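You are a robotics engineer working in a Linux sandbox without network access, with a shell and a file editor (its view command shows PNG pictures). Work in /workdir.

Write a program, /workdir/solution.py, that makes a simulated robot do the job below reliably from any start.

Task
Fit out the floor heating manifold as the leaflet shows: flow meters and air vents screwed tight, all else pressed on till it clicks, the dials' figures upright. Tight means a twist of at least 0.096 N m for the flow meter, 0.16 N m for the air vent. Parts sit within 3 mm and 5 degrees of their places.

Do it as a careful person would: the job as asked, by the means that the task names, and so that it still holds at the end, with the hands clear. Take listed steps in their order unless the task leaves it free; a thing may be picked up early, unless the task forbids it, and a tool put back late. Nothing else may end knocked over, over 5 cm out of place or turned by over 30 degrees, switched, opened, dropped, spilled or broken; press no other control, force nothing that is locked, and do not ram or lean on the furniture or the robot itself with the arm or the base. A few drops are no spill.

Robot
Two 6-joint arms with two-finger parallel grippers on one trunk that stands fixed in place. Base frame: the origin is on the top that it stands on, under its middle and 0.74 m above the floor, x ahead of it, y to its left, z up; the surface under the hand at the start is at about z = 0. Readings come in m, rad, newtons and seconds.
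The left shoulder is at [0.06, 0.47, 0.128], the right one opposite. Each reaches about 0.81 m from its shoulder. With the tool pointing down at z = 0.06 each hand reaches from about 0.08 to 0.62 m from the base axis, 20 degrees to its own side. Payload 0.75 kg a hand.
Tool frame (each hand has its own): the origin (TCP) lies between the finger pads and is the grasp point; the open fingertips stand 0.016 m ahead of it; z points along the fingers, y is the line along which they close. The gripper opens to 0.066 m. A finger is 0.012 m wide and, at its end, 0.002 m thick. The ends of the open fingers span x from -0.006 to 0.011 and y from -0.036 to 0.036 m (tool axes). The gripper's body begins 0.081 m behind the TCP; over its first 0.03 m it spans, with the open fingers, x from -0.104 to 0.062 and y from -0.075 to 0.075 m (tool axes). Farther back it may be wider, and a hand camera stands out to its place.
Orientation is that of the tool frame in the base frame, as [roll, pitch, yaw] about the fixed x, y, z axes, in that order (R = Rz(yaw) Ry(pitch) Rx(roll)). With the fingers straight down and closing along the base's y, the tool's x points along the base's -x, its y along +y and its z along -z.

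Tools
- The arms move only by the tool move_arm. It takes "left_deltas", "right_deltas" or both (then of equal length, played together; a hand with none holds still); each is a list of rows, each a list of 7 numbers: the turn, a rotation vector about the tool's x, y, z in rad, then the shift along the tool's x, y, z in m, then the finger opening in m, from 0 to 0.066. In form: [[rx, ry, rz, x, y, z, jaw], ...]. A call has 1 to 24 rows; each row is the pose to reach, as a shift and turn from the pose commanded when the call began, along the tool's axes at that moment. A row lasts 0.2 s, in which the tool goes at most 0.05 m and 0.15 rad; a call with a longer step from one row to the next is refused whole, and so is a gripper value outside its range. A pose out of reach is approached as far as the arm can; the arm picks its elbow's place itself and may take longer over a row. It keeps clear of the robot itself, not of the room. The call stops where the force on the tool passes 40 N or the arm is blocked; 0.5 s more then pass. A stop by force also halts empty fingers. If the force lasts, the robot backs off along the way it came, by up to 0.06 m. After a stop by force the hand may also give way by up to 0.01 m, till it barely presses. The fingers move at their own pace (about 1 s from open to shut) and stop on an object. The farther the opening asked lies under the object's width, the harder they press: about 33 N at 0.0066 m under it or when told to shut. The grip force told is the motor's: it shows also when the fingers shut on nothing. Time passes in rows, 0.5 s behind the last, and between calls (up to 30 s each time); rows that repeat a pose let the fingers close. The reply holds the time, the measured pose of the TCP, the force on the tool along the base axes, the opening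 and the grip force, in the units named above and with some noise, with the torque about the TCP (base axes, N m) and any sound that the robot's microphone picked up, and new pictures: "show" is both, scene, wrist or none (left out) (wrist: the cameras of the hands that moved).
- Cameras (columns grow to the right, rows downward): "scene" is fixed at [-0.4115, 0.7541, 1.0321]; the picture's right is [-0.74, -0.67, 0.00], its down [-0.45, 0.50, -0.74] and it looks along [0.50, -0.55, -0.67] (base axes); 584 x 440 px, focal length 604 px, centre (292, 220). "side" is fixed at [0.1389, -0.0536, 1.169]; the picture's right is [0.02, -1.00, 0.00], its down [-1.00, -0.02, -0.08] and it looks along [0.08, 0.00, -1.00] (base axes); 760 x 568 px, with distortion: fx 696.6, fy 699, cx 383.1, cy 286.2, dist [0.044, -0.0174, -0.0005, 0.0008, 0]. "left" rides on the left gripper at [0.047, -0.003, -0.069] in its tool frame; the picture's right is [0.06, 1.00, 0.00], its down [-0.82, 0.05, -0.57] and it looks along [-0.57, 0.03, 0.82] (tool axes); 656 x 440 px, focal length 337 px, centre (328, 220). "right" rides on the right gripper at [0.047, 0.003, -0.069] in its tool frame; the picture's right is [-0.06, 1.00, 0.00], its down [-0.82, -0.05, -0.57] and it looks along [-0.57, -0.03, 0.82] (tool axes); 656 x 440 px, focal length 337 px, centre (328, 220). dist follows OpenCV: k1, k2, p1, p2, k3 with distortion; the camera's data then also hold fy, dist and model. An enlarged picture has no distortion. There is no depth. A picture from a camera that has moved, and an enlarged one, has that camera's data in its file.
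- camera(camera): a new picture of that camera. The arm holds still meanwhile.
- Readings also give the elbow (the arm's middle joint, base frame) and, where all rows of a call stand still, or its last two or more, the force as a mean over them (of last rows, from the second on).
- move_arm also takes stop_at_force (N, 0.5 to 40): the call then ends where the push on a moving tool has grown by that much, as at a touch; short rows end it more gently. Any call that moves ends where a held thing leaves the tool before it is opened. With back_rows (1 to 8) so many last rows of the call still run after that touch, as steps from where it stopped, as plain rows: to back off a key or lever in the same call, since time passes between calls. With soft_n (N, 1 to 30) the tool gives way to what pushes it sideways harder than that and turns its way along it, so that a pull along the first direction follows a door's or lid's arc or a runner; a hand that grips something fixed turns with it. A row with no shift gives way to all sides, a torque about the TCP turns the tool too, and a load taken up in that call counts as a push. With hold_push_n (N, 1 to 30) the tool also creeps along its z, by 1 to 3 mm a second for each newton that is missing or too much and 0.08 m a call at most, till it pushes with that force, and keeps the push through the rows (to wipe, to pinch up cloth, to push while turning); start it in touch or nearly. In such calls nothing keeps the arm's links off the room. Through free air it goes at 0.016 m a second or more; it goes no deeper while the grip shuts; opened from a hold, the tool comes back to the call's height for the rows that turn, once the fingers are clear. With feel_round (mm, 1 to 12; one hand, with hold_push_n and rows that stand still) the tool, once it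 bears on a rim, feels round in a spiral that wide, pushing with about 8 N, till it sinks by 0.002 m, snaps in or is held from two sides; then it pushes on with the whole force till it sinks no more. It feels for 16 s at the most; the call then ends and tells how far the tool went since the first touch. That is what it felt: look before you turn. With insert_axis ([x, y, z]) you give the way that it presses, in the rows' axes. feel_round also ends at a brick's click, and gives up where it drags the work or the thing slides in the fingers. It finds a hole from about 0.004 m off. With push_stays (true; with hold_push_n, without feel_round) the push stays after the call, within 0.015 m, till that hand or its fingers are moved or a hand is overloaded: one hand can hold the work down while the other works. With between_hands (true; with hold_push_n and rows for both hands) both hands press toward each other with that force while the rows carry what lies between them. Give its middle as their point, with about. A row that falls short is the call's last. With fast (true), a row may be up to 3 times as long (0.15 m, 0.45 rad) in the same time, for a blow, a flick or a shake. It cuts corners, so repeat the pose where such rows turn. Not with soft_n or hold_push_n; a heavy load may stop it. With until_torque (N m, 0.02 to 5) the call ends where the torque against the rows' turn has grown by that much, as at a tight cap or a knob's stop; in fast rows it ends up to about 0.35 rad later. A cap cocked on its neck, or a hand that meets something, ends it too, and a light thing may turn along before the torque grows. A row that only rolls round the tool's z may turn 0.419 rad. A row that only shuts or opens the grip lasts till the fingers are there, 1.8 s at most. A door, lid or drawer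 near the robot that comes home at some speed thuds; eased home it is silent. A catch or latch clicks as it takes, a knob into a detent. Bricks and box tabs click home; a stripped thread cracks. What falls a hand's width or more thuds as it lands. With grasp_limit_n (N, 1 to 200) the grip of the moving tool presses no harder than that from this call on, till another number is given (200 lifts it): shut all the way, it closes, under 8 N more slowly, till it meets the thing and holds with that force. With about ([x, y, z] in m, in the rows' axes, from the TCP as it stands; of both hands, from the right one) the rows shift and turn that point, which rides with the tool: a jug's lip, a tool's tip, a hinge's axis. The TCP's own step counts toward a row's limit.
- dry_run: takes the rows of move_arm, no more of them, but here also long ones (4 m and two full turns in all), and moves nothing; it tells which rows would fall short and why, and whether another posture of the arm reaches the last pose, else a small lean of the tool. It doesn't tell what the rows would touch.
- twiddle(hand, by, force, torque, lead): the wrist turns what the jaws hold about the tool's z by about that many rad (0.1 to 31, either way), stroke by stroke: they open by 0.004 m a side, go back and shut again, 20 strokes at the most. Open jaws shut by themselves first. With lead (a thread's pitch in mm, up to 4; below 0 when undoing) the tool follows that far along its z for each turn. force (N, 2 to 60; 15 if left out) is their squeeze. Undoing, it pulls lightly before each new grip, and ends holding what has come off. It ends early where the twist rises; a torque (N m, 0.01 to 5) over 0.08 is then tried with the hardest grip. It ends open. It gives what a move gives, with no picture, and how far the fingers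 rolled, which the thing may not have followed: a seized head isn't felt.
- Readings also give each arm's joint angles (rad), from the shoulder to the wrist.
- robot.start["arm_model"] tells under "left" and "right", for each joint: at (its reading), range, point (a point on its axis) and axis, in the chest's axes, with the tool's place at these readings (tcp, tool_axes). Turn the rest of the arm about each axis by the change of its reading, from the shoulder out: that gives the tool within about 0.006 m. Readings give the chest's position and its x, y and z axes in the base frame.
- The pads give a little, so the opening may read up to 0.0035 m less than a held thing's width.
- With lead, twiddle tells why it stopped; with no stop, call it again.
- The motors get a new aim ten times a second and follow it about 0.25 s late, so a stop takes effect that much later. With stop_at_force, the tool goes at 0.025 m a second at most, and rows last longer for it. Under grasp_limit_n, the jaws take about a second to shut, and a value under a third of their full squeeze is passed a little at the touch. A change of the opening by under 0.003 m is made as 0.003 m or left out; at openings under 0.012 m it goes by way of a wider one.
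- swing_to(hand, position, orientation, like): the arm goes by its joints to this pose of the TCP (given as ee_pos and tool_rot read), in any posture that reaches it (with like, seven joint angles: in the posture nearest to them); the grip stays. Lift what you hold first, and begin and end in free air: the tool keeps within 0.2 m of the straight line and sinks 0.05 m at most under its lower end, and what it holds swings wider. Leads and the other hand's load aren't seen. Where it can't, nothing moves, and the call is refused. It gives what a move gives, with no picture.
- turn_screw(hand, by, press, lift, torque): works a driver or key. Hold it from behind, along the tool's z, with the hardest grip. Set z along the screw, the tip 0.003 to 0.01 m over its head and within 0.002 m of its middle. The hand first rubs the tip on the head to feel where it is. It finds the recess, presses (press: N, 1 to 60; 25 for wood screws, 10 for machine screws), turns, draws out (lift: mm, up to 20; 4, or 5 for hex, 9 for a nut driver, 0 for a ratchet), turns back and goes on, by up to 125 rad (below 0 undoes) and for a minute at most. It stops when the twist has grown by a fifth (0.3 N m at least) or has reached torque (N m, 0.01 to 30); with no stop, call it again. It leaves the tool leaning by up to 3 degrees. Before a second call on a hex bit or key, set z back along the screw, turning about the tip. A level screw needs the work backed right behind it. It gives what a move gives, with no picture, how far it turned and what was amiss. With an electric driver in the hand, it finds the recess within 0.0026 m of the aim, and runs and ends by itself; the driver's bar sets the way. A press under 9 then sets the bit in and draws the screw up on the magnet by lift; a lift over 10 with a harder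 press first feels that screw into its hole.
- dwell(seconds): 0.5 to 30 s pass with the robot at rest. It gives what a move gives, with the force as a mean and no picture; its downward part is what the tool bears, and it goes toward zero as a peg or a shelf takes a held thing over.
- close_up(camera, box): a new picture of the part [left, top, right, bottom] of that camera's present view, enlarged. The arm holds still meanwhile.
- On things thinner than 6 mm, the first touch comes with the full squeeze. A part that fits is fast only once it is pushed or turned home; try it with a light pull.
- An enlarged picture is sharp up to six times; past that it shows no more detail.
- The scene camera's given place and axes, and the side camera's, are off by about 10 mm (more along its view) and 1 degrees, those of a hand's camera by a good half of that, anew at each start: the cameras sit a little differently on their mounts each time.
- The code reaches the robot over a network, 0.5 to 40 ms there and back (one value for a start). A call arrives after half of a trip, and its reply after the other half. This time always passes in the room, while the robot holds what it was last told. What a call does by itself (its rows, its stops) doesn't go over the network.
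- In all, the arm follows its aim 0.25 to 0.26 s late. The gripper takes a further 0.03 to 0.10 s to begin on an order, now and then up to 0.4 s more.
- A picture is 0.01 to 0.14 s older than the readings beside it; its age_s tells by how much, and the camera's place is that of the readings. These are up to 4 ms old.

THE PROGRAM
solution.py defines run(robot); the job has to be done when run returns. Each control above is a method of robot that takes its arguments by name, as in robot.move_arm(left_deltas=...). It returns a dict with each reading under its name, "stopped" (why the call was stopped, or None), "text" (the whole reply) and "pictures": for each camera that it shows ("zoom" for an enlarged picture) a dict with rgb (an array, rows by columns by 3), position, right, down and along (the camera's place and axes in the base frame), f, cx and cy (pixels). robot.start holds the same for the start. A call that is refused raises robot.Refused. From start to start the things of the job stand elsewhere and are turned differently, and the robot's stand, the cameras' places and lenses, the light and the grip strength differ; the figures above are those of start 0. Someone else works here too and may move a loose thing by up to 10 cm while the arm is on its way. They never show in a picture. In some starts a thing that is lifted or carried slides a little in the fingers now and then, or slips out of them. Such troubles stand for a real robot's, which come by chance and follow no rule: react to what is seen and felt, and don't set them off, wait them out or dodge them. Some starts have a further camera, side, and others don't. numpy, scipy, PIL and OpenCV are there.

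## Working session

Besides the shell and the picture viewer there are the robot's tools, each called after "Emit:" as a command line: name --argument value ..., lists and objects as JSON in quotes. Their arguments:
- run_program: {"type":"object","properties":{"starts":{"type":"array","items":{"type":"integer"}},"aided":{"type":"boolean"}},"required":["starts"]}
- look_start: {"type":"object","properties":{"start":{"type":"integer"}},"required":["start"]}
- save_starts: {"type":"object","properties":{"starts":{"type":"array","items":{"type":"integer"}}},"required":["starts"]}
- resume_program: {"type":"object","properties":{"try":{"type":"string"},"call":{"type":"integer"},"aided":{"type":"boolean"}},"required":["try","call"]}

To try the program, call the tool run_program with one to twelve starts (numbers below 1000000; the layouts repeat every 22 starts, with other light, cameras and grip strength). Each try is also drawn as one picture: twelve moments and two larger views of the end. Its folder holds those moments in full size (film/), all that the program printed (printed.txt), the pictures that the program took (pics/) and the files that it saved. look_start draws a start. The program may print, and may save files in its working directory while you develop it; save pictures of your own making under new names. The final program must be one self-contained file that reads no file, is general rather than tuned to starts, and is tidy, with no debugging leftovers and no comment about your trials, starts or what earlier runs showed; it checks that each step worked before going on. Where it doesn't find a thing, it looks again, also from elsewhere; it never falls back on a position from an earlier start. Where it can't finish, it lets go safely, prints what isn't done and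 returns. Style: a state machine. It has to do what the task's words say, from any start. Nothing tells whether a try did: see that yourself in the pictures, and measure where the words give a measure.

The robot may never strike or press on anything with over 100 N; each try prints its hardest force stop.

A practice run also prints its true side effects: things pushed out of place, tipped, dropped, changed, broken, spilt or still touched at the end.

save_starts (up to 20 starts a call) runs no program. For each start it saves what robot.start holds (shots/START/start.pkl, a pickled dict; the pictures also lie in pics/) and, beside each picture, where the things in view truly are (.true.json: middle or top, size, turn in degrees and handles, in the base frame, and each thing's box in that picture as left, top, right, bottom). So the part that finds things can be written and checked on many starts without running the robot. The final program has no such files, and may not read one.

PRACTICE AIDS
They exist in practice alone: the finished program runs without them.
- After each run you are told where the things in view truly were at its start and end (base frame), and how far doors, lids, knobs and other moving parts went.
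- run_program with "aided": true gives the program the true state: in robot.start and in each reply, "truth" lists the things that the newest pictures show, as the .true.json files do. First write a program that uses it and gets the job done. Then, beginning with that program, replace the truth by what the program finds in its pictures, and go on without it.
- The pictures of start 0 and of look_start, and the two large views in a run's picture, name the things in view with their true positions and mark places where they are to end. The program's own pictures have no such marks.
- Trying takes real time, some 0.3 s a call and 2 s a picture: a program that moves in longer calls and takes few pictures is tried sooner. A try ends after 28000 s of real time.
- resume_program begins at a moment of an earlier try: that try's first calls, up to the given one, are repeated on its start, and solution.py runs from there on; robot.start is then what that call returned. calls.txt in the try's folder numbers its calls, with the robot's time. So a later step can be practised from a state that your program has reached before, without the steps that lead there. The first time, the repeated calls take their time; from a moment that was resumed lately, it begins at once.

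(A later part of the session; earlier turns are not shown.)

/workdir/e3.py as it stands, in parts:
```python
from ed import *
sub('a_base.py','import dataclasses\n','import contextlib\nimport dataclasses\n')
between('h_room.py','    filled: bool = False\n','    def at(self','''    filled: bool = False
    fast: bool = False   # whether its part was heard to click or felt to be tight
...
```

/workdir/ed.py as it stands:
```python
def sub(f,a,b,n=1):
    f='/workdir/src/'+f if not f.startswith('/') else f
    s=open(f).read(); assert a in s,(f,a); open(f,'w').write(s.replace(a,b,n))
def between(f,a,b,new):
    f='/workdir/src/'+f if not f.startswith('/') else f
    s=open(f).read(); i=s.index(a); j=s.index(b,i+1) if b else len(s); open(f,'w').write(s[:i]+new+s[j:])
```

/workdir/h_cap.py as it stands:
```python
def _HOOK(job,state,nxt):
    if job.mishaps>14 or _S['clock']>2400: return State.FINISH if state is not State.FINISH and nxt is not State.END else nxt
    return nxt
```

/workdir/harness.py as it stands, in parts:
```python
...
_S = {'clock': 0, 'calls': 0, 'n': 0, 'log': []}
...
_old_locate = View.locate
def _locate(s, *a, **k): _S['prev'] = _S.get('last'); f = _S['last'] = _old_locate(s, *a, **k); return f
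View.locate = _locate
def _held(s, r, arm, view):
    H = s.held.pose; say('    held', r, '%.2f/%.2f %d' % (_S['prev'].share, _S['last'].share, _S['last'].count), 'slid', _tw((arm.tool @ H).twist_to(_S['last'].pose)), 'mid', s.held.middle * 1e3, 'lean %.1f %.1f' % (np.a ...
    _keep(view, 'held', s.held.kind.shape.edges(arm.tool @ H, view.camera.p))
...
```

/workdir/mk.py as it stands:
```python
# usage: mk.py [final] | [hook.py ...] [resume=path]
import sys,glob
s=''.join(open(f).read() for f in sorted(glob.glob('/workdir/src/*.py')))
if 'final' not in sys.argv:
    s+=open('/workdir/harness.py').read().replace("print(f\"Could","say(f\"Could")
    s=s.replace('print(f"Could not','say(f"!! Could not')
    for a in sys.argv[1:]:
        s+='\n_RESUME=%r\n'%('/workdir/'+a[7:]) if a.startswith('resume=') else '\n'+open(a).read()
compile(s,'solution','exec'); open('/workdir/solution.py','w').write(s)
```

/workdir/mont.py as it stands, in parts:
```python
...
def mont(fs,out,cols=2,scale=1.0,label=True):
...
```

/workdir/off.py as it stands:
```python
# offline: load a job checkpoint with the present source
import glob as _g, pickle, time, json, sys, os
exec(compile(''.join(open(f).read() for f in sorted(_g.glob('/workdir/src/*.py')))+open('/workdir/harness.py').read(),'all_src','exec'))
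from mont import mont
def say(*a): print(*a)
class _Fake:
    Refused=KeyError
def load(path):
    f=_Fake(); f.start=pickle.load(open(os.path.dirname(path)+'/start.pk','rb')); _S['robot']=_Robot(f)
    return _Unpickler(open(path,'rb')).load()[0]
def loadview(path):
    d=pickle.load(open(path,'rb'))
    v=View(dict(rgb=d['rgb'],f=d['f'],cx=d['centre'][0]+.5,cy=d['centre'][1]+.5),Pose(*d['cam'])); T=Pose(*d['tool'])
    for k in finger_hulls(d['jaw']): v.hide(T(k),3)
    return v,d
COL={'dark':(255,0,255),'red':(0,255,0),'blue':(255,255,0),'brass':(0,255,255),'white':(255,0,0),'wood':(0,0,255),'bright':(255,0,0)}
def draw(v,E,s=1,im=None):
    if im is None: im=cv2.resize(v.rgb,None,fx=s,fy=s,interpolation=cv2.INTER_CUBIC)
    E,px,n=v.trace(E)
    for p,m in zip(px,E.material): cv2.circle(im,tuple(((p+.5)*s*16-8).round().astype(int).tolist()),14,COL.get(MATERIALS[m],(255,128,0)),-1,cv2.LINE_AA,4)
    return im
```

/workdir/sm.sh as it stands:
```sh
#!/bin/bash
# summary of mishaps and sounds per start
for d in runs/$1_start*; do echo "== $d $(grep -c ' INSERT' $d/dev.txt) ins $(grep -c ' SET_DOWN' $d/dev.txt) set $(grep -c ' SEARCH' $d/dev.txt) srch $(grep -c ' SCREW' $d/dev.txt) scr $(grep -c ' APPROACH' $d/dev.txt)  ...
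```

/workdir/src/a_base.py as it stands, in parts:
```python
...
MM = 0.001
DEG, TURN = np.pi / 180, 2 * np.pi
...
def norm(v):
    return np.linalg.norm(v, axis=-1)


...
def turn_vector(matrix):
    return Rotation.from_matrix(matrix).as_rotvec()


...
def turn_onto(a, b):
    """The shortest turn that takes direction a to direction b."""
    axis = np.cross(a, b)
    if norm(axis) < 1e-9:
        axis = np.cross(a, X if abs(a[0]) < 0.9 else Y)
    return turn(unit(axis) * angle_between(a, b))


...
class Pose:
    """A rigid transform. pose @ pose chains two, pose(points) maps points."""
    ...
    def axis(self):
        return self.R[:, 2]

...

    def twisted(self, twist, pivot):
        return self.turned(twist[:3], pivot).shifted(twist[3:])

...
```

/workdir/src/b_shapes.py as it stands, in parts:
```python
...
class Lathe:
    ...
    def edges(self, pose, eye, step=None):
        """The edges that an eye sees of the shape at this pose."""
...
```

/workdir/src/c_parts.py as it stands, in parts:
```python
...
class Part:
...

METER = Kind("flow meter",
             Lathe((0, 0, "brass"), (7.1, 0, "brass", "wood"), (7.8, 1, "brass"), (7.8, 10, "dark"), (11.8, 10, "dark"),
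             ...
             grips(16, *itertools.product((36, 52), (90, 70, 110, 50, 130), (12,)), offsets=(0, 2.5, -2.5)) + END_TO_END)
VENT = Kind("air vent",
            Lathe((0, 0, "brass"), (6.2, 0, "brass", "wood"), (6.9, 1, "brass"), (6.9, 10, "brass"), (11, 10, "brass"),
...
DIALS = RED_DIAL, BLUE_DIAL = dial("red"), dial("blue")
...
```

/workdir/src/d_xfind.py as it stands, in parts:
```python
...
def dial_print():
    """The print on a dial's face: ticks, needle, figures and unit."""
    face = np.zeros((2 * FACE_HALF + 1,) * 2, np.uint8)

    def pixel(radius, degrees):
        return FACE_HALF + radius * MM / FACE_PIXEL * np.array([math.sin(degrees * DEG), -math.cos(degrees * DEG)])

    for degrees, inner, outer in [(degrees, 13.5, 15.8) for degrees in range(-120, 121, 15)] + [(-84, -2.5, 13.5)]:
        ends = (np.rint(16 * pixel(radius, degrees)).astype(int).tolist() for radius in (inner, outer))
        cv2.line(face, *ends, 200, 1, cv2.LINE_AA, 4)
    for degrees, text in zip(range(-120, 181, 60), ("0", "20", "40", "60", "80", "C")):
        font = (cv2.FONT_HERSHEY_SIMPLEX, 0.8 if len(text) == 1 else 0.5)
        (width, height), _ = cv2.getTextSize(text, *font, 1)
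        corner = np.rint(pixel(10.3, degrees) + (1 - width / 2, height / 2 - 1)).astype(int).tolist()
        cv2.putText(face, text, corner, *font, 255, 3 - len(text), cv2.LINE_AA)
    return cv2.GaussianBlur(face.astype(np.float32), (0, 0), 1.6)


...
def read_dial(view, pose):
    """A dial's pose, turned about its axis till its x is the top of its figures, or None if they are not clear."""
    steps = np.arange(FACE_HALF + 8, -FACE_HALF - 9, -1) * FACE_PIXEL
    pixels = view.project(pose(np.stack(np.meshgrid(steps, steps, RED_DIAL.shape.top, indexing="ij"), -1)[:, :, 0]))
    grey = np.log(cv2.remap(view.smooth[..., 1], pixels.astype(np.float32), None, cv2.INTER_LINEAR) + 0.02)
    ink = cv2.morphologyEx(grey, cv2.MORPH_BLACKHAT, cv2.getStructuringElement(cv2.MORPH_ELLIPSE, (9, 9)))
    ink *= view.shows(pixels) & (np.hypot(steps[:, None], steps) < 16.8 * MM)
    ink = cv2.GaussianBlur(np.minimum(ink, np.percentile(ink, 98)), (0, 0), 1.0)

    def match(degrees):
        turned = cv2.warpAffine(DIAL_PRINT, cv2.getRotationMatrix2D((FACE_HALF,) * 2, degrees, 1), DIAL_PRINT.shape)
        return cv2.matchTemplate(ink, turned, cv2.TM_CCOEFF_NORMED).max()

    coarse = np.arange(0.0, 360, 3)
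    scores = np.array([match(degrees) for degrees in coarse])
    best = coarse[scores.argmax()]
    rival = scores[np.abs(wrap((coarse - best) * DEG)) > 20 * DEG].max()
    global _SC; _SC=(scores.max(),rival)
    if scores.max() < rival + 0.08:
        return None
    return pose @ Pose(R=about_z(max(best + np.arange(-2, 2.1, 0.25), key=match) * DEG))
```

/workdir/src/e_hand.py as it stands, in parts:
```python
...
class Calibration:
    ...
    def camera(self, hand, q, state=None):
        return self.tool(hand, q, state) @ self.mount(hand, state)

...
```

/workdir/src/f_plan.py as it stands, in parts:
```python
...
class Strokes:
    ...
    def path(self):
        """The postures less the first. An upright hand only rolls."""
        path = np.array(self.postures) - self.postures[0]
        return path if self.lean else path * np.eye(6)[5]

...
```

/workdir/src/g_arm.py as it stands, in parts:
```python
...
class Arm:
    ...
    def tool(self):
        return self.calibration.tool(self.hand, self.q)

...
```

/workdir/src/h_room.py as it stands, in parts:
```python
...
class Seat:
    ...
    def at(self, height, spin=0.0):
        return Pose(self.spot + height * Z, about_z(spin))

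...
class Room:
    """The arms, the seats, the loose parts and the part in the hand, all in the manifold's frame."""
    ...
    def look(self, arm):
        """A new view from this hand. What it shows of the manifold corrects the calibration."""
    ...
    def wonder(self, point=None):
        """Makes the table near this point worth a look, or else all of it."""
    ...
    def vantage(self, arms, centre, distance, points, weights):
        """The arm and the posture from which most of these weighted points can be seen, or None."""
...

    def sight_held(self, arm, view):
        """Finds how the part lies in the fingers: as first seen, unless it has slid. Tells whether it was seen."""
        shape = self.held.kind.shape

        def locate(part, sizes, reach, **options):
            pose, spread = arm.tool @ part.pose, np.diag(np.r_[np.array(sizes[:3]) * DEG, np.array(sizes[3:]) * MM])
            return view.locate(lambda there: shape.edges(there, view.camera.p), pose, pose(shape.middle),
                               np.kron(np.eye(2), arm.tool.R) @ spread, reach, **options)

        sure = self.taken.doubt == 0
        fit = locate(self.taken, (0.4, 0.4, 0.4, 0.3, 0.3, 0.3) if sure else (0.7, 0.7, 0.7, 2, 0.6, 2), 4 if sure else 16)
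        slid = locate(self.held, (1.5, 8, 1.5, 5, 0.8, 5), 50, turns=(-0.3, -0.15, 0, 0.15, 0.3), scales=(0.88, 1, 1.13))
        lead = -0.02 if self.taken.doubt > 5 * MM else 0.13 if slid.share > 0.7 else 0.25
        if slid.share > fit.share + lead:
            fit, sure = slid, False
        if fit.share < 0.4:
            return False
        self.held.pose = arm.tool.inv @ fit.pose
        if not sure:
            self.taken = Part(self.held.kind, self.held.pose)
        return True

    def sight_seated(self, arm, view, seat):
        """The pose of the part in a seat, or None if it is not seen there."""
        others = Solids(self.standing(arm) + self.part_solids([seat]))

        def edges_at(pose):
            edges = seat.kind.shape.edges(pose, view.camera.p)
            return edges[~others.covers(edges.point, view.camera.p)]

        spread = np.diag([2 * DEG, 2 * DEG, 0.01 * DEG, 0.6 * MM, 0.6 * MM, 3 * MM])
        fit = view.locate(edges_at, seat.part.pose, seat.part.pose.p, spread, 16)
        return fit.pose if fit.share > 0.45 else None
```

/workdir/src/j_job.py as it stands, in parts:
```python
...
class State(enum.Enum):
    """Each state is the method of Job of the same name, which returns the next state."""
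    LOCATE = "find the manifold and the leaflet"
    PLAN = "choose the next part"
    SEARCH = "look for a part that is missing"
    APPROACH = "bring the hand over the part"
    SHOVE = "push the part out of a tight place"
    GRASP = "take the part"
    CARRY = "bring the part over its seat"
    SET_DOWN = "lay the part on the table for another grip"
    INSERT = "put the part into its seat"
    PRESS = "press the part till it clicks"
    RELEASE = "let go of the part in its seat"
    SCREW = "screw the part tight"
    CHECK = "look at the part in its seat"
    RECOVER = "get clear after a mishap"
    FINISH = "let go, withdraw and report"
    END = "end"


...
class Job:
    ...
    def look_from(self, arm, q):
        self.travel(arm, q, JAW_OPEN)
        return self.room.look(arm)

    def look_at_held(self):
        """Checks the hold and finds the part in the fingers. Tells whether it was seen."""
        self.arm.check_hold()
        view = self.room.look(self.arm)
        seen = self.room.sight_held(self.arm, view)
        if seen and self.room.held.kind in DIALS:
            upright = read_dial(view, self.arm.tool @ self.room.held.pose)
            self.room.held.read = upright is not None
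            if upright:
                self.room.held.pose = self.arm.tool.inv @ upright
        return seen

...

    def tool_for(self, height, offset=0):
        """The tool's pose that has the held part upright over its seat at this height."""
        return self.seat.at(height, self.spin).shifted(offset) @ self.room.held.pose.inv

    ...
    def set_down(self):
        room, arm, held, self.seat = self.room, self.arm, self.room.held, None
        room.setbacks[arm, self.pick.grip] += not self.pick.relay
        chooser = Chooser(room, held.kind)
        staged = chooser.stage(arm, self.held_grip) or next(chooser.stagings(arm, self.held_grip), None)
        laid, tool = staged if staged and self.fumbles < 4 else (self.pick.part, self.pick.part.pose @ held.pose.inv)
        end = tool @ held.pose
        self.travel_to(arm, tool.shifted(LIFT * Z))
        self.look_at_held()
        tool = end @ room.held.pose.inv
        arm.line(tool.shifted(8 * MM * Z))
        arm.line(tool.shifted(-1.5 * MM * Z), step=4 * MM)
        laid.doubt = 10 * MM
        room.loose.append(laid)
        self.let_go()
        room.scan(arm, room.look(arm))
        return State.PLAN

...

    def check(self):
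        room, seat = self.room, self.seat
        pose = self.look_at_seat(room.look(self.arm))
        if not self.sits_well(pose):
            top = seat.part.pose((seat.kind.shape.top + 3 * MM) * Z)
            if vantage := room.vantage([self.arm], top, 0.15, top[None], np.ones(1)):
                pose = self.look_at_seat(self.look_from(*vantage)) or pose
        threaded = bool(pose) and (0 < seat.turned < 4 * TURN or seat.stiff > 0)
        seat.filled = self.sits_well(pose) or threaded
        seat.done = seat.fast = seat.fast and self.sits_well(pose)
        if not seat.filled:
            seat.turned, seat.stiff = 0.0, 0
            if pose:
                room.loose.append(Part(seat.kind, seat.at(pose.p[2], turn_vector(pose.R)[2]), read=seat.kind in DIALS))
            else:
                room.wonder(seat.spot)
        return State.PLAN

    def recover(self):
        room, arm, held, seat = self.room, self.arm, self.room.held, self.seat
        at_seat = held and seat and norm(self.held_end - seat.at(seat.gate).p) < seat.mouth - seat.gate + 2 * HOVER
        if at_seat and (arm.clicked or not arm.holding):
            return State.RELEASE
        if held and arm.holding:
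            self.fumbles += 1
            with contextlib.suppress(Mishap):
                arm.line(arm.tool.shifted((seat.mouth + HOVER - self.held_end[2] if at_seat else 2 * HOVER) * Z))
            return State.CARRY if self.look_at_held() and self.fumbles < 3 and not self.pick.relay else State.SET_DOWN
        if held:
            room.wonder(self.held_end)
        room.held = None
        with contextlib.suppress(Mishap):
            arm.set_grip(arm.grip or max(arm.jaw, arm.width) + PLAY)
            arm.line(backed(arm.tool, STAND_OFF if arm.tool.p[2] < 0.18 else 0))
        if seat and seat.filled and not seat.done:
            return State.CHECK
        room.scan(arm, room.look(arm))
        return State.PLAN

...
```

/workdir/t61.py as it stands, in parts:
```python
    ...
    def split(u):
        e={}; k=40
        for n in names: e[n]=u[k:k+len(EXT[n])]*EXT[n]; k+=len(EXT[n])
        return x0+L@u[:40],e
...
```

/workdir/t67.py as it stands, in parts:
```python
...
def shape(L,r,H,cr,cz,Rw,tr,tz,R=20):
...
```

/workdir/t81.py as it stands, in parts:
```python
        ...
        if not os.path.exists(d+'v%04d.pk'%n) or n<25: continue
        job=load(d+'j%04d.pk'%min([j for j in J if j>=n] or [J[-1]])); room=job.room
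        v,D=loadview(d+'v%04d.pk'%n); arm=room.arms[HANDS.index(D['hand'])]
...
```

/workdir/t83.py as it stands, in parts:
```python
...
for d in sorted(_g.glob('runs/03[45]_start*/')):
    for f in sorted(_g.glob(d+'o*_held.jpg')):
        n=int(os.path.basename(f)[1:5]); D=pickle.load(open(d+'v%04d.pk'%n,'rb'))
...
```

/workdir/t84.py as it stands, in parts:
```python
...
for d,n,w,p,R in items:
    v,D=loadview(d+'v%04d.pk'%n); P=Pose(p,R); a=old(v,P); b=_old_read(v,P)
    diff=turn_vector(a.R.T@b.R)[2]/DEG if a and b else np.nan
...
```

View /workdir/v/a.png

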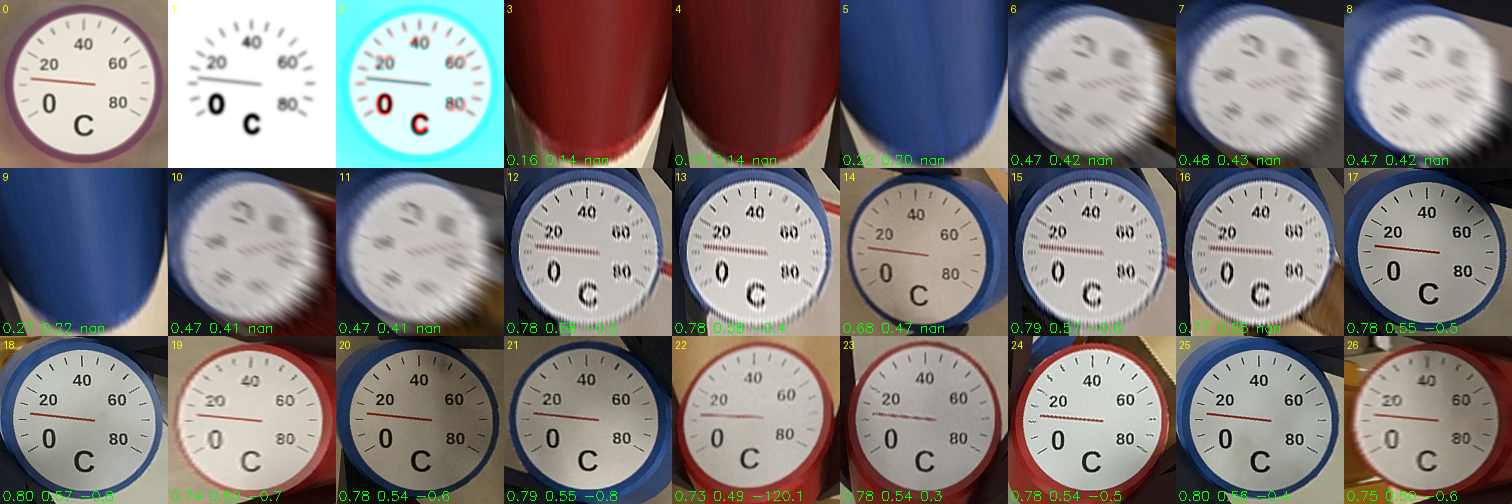

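```bash
cd /workdir && sed -i 's/\[(-84, -2.5, 13.5)\]/[(-85, -2.5, 13.5)]/; s/(1 - width \/ 2, height \/ 2 - 1)/(0.5 - width \/ 2, height \/ 2 - 1)/' src/d_xfind.py && timeout 560 python3 t84.py | tail -2
```

```text
[0.21 0.22 0.24 0.27] [0.75 0.77 0.78 0.8 ]
-0.6058058121221108 0.24841190040914332 1.1459287917605496 [-120.32]
```

```bash
cd /workdir && sed -i 's/\[(-85, -2.5, 13.5)\]/[(-84, -2.5, 13.5)]/; s/(0.5 - width \/ 2, height \/ 2 - 1)/(1 - width \/ 2, height \/ 2 - 1)/; /global _SC/d; s/rival + 0.08/rival + 0.12/' src/d_xfind.py && cat > /tmp/e9.py <<'EOF'
exec(open('/workdir/ed.py').read())
sub('a_base.py','''    def twisted(self, twist, pivot):''','''    def moved_to(self, other):
        """The other pose's place and axis, with as little turn about that axis as can be."""
        return Pose(other.p, turn_onto(self.axis, other.axis) @ self.R)

    def twisted(self, twist, pivot):''')
between('h_room.py','''        sure = self.taken.doubt == 0''','''    def sight_seated''','''        sure = self.taken.doubt == 0
        fit = locate(self.taken, (0.4, 0.4, 0.4, 0.3, 0.3, 0.3) if sure else (0.7, 0.7, 0.7, 2, 0.6, 2), 4 if sure else 16)
        for slid in (locate(self.held, (1, 4, 1, 1.5, 0.5, 1.5), 10),
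                     locate(self.held, (1.5, 8, 1.5, 5, 0.8, 5), 50, turns=(-0.3, -0.15, 0, 0.15, 0.3), scales=(0.88, 1, 1.13))):
            lead = -0.02 if self.taken.doubt > 5 * MM else 0.13 if slid.share > 0.7 else 0.25
            if slid.share > fit.share + lead:
                fit, sure = slid, False
        if fit.share < 0.4:
            return False
        self.held.pose = self.held.pose.moved_to(arm.tool.inv @ fit.pose)
        if not sure:
            self.taken = Part(self.held.kind, self.held.pose)
        return True

''')
between('j_job.py','''        if seen and self.room.held.kind in DIALS:''','''    def tool_for''','''        if seen and held.kind in DIALS and (upright := read_dial(view, self.arm.tool @ held.pose)):
            held.pose, held.read = self.arm.tool.inv @ upright, True
        return seen

    def look_at_seat(self, view):
        """The part as it is seen in the seat, or None."""
        kind, pose = self.seat.kind, self.room.sight_seated(self.arm, view, self.seat)
        upright = pose and kind in DIALS and read_dial(view, pose)
        return pose and Part(kind, upright or pose, read=bool(upright))

    def sits_well(self, part):
        """Whether this part is as far in as it should be by now, and square."""
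        seat = self.seat
        if not part or not (seat.fast or seat.torque):
            return False
        highest = seat.home + 3 * MM if seat.fast else seat.gate - 1.5 * MM
        return bool(part.pose.p[2] < highest and abs(turn_vector(part.pose.R)[2]) < 3.5 * DEG)

''')
sub('j_job.py','''        view = self.room.look(self.arm)
        seen =''','''        held, view = self.room.held, self.room.look(self.arm)
        seen =''')
sub('j_job.py','''        tool = end @ room.held.pose.inv
''','''        tool = (tool @ held.pose).moved_to(end) @ held.pose.inv
''')
between('j_job.py','''    def check(self):''','''    def recover''','''    def check(self):
        room, seat = self.room, self.seat
        part = self.look_at_seat(room.look(self.arm))
        if not self.sits_well(part) or seat.kind in DIALS and not part.read:
            top = seat.part.pose((seat.kind.shape.top + 3 * MM) * Z)
            if vantage := room.vantage([self.arm], top, 0.15, top[None], np.ones(1)):
                second = self.look_at_seat(self.look_from(*vantage))
                part = max(filter(None, (second, part)), key=lambda part: part.read, default=None)
        threaded = bool(part) and (0 < seat.turned < 4 * TURN or seat.stiff > 0)
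        seat.filled = self.sits_well(part) or threaded
        seat.done = seat.fast = seat.fast and self.sits_well(part)
        if not seat.filled:
            seat.turned, seat.stiff = 0.0, 0
            if part:
                part.pose = seat.at(part.pose.p[2], turn_vector(part.pose.R)[2])
                room.loose.append(part)
            else:
                room.wonder(seat.spot)
        return State.PLAN

''')
EOF
python3 /tmp/e9.py; cat > t85.py <<'EOF'
exec(open('off.py').read())
def say(*a): pass
s=open('src_bak5/h_room.py').read(); import textwrap
g=dict(globals()); exec(textwrap.dedent(s[s.index('    def sight_held'):s.index('    def sight_seated')]),g); old=g['sight_held']
new=Room.sight_held
def _keep(*a): pass
def desc(h): return '%s lean %.1f %.1f'%(h.middle*1e3,np.arctan2(h.pose.axis[0],-h.pose.axis[2])/DEG,np.arcsin(h.pose.axis[1])/DEG)
tot=0
for d in sys.argv[1:]:
    d='runs/%s/'%d
    J=sorted(int(os.path.basename(f)[1:5]) for f in _g.glob(d+'j*.pk'))
    for f in sorted(_g.glob(d+'o*_held.jpg')):
        n=int(os.path.basename(f)[1:5]); j=max(j for j in J if j<n); D=pickle.load(open(d+'v%04d.pk'%n,'rb'))
        if D['state'] not in ('CARRY','INSERT','SET_DOWN') or D['held'][0] not in ('flow meter','air vent'): continue
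        res=[]
        for fn in (old,new):
            job=load(d+'j%04d.pk'%j); room=job.room; v,D=loadview(d+'v%04d.pk'%n)
            class A: tool=Pose(*D['tool']); jaw=D['jaw']
            room.held.pose=Pose(*D['held'][1:]); before=desc(room.held); fn(room,A,v); res.append(room.held)
        tot+=1
        if norm(res[0].pose.p-res[1].pose.p)>0.7*MM: print(d,n,D['held'][0],before,'| old',desc(res[0]),'| new',desc(res[1]))
print(tot)
EOF
(timeout 560 python3 t85.py 035_start{16,12,13,14,17} 034_start{0,1,2,3,4,5} & timeout 560 python3 t85.py 035_start{18,19,20,21,7,1} 034_start{6,7,8,9,10,11}; wait)
```

```text
runs/035_start16/ 213 flow meter [-7.4  0.  10.4] lean 85.0 0.7 | old [-16.2   0.2  21.2] lean 89.3 1.3 | new [-7.2  0.2 11.7] lean 80.5 0.4
runs/035_start16/ 293 flow meter [-6.2  0.3  8. ] lean 85.3 -0.7 | old [-6.   0.2  8.5] lean 85.3 -0.5 | new [-6.   0.3  9.1] lean 81.3 -0.1
217
runs/035_start7/ 729 air vent [-29.2   0.8  22.3] lean 78.3 -0.6 | old [-29.8  -0.7  10. ] lean 79.4 0.2 | new [-27.9   0.7  23.7] lean 72.6 -0.9
runs/035_start1/ 781 air vent [-3.4 -0.3 10. ] lean 60.7 -0.4 | old [-3.1 -0.3 13.1] lean 56.6 -0.6 | new [-2.6 -0.7 11.4] lean 57.3 0.6
runs/035_start1/ 798 air vent [-3.4 -0.  10.2] lean 60.6 -0.9 | old [-2.9 -0.3 13.3] lean 56.2 -0.3 | new [-2.5 -0.7 11.4] lean 57.5 0.7
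runs/034_start10/ 348 flow meter [-3.4  0.9 23.1] lean 39.2 0.2 | old [-2.5  0.5 22. ] lean 39.3 -1.0 | new [-3.1  0.5 23. ] lean 39.8 -0.8
228
```

```bash
cd /workdir && grep -A14 "#729 \|#725 " runs/035_start7/dev.txt | grep -v "look [lr]" | cut -c1-180 | head -30; echo; grep -A16 "#781 " runs/035_start1/dev.txt | grep -v "look [lr]"| cut -c1-180 | head -24; cat > t86.py <<'EOF'
exec(open('t85.py').read().split('tot=0')[0])
ims=[]
for d,n in (('035_start7',729),('035_start1',781),('035_start1',798),('034_start10',348)):
    d='runs/%s/'%d; J=sorted(int(os.path.basename(f)[1:5]) for f in _g.glob(d+'j*.pk')); j=max(j for j in J if j<n)
    for fn in (old,new):
        job=load(d+'j%04d.pk'%j); room=job.room; v,D=loadview(d+'v%04d.pk'%n)
        class A: tool=Pose(*D['tool']); jaw=D['jaw']
        room.held.pose=Pose(*D['held'][1:]); fn(room,A,v)
        ims.append(draw(v,room.held.kind.shape.edges(A.tool@room.held.pose,v.camera.p),2)[60:760,460:860])
mont(ims,'v/a.png',4,1)
EOF
python3 t86.py
```

```text
926 #725     held True 0.84/0.92 37 slid [ 0.6  1.3  0.3 -0.8  0.4  0. ] mid [-29.2   0.8  22.3] lean 78.3 -0.6 jaw 7.6
926 #725 SET_DOWN 
926 #725     route pace 0.6 2
938 #729     held True 0.18/0.65 39 slid [-0.  0. -0. -0.  0.  0.] mid [-29.8  -0.7  10. ] lean 79.4 0.2 jaw 7.5
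941 #731       line z 19.3 [ 6.1 -0.6  6.7] F [ 2.1  2.5 15.4]
945 #736     scan missing [0, 0, 0, 1, 0, 0, 0] interest 317 + ['air vent [-228.  129.   15.] tilt 90 d1.8'] - ['air vent [-72. 213.  15.] tilt 90 d1.2']
945 #736 PLAN 
945 #736   pick ('right', 'air vent [-228.  129.   15.] tilt 90 d1.8', 'lean 60 w30 ', 'spin 180', 'score 5.4')
945 #736 APPROACH 
954 #740     scan missing [0, 0, 0, 1, 0, 0, 0] interest 317 + [] - []
954 #740 GRASP 
958 #745       line z 22.2 [-1.9  0.7 -1.3] F [0.4 0.6 1.7]
961 #749     held True 0.83/0.82 97 slid [ 0.  -0.  -0.1 -0.1  0.1 -0.2] mid [-1.8 -0.2  8.9] lean 60.3 -0.1 jaw 28.5
961 #749 CARRY 

1063 #781     held True 0.58/0.71 108 slid [ 1.7  3.5 -0.  -4.3  2.  -1.1] mid [-3.3 -0.  10.2] lean 60.5 -0.9 jaw 28.8
1063 #781 INSERT air vent on the flow bar
1065 #784     held True 0.59/0.71 108 slid [ 1.9  4.  -0.1 -4.7  2.2 -0.9] mid [-3.4 -0.  10.2] lean 60.6 -0.9 jaw 28.8
1072 #789       sink off [2.5 4.3] rim +0.0 depth 0.7 at [2.  3.2] F [ 1.5 -2.5  8.4]
1080 #796       sink off [0. 0.] rim -0.7 depth 5.8 at [-0.3  0. ] F [ 1.1 -1.   8.1]
1081 #798     held True 0.53/0.78 108 slid [ 0.  0.  0.  0. -0.  0.] mid [-2.9 -0.3 13.3] lean 56.2 -0.3 jaw 28.8
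1081 #798 RELEASE 
1084 #801 CHECK 
1085 #803     seated air vent on the flow bar True 0.62 147 [ 1.  -0.2  0.  -0.9  1.6  2.7]
1085 #803 PLAN 
1085 #803 SCREW air vent on the flow bar
1085 #803     strokes left lean 0 angle 0
1085 #803     strokes right lean 0 angle 330
1095 #809       turn 90 twist 0.02 z 151.4 jaw 28.8 F [3.4 2.8 5.7] T [-28.  36.   5.]
```

View /workdir/v/a.png

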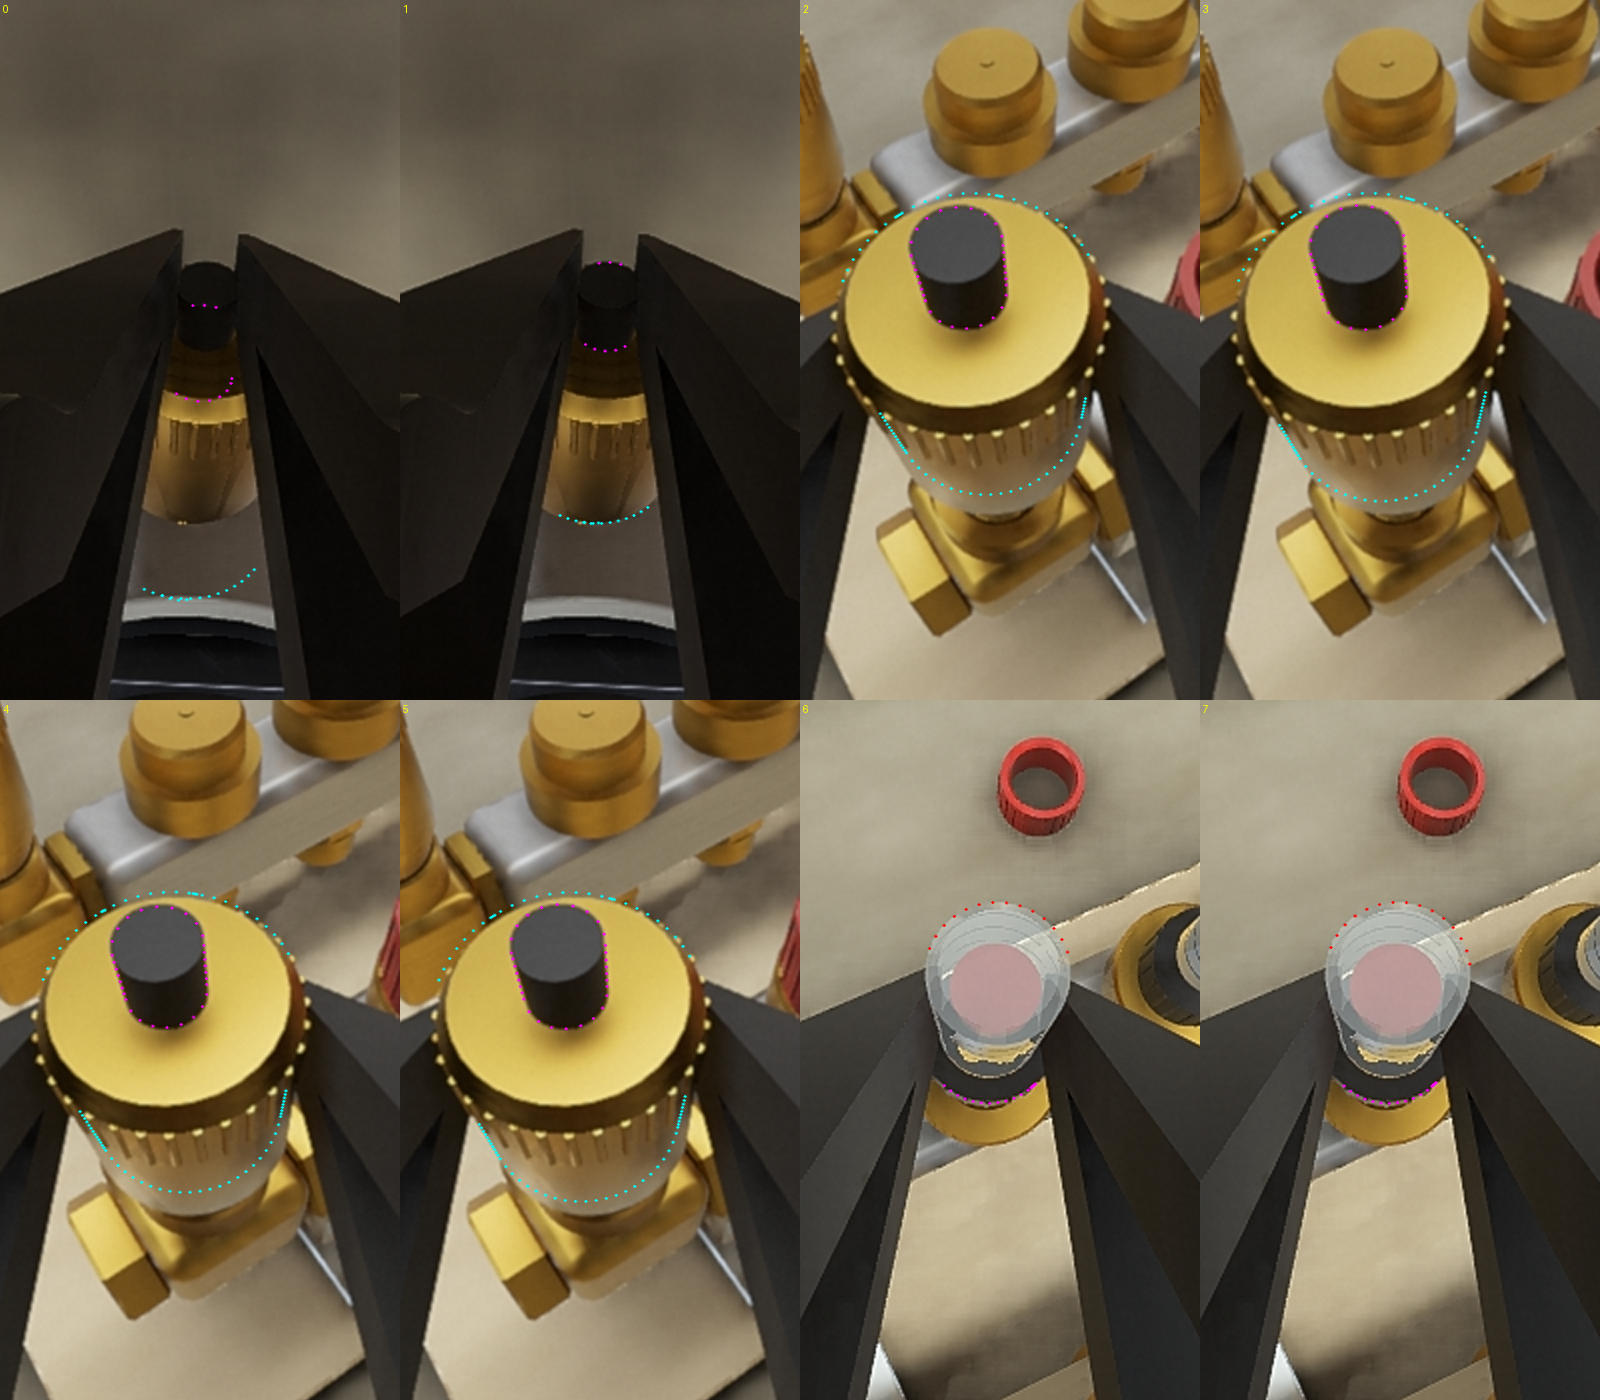

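```bash
cd /workdir && cat > /tmp/e10.py <<'EOF'
exec(open('/workdir/ed.py').read())
sub('/workdir/harness.py',"def _locate(s, *a, **k): _S['prev'] = _S.get('last'); f = _S['last'] = _old_locate(s, *a, **k); return f","def _locate(s, *a, **k): _S['first'] = _S.get('prev'); _S['prev'] = _S.get('last'); f = _S['last'] = _old_locate(s, *a, **k); return f")
sub('/workdir/harness.py',"'%.2f/%.2f %d' % (_S['prev'].share,","'%.2f/%.2f/%.2f %d' % (_S['first'].share, _S['prev'].share,")
sub('/workdir/sm.sh','''grep "!!\\|thud''','''grep "!!\\|heard:.*pop\\|thud''')
EOF
python3 /tmp/e10.py; python3 mk.py h_cap.py && python3 -m pyflakes solution.py 2>/dev/null | head; rm -rf runs/0[012]*_start*/v*.pk runs/0[012]*_start*/j*.pk; python3 t57.py 2>&1 | tail -5
```

```text
(no output)
```

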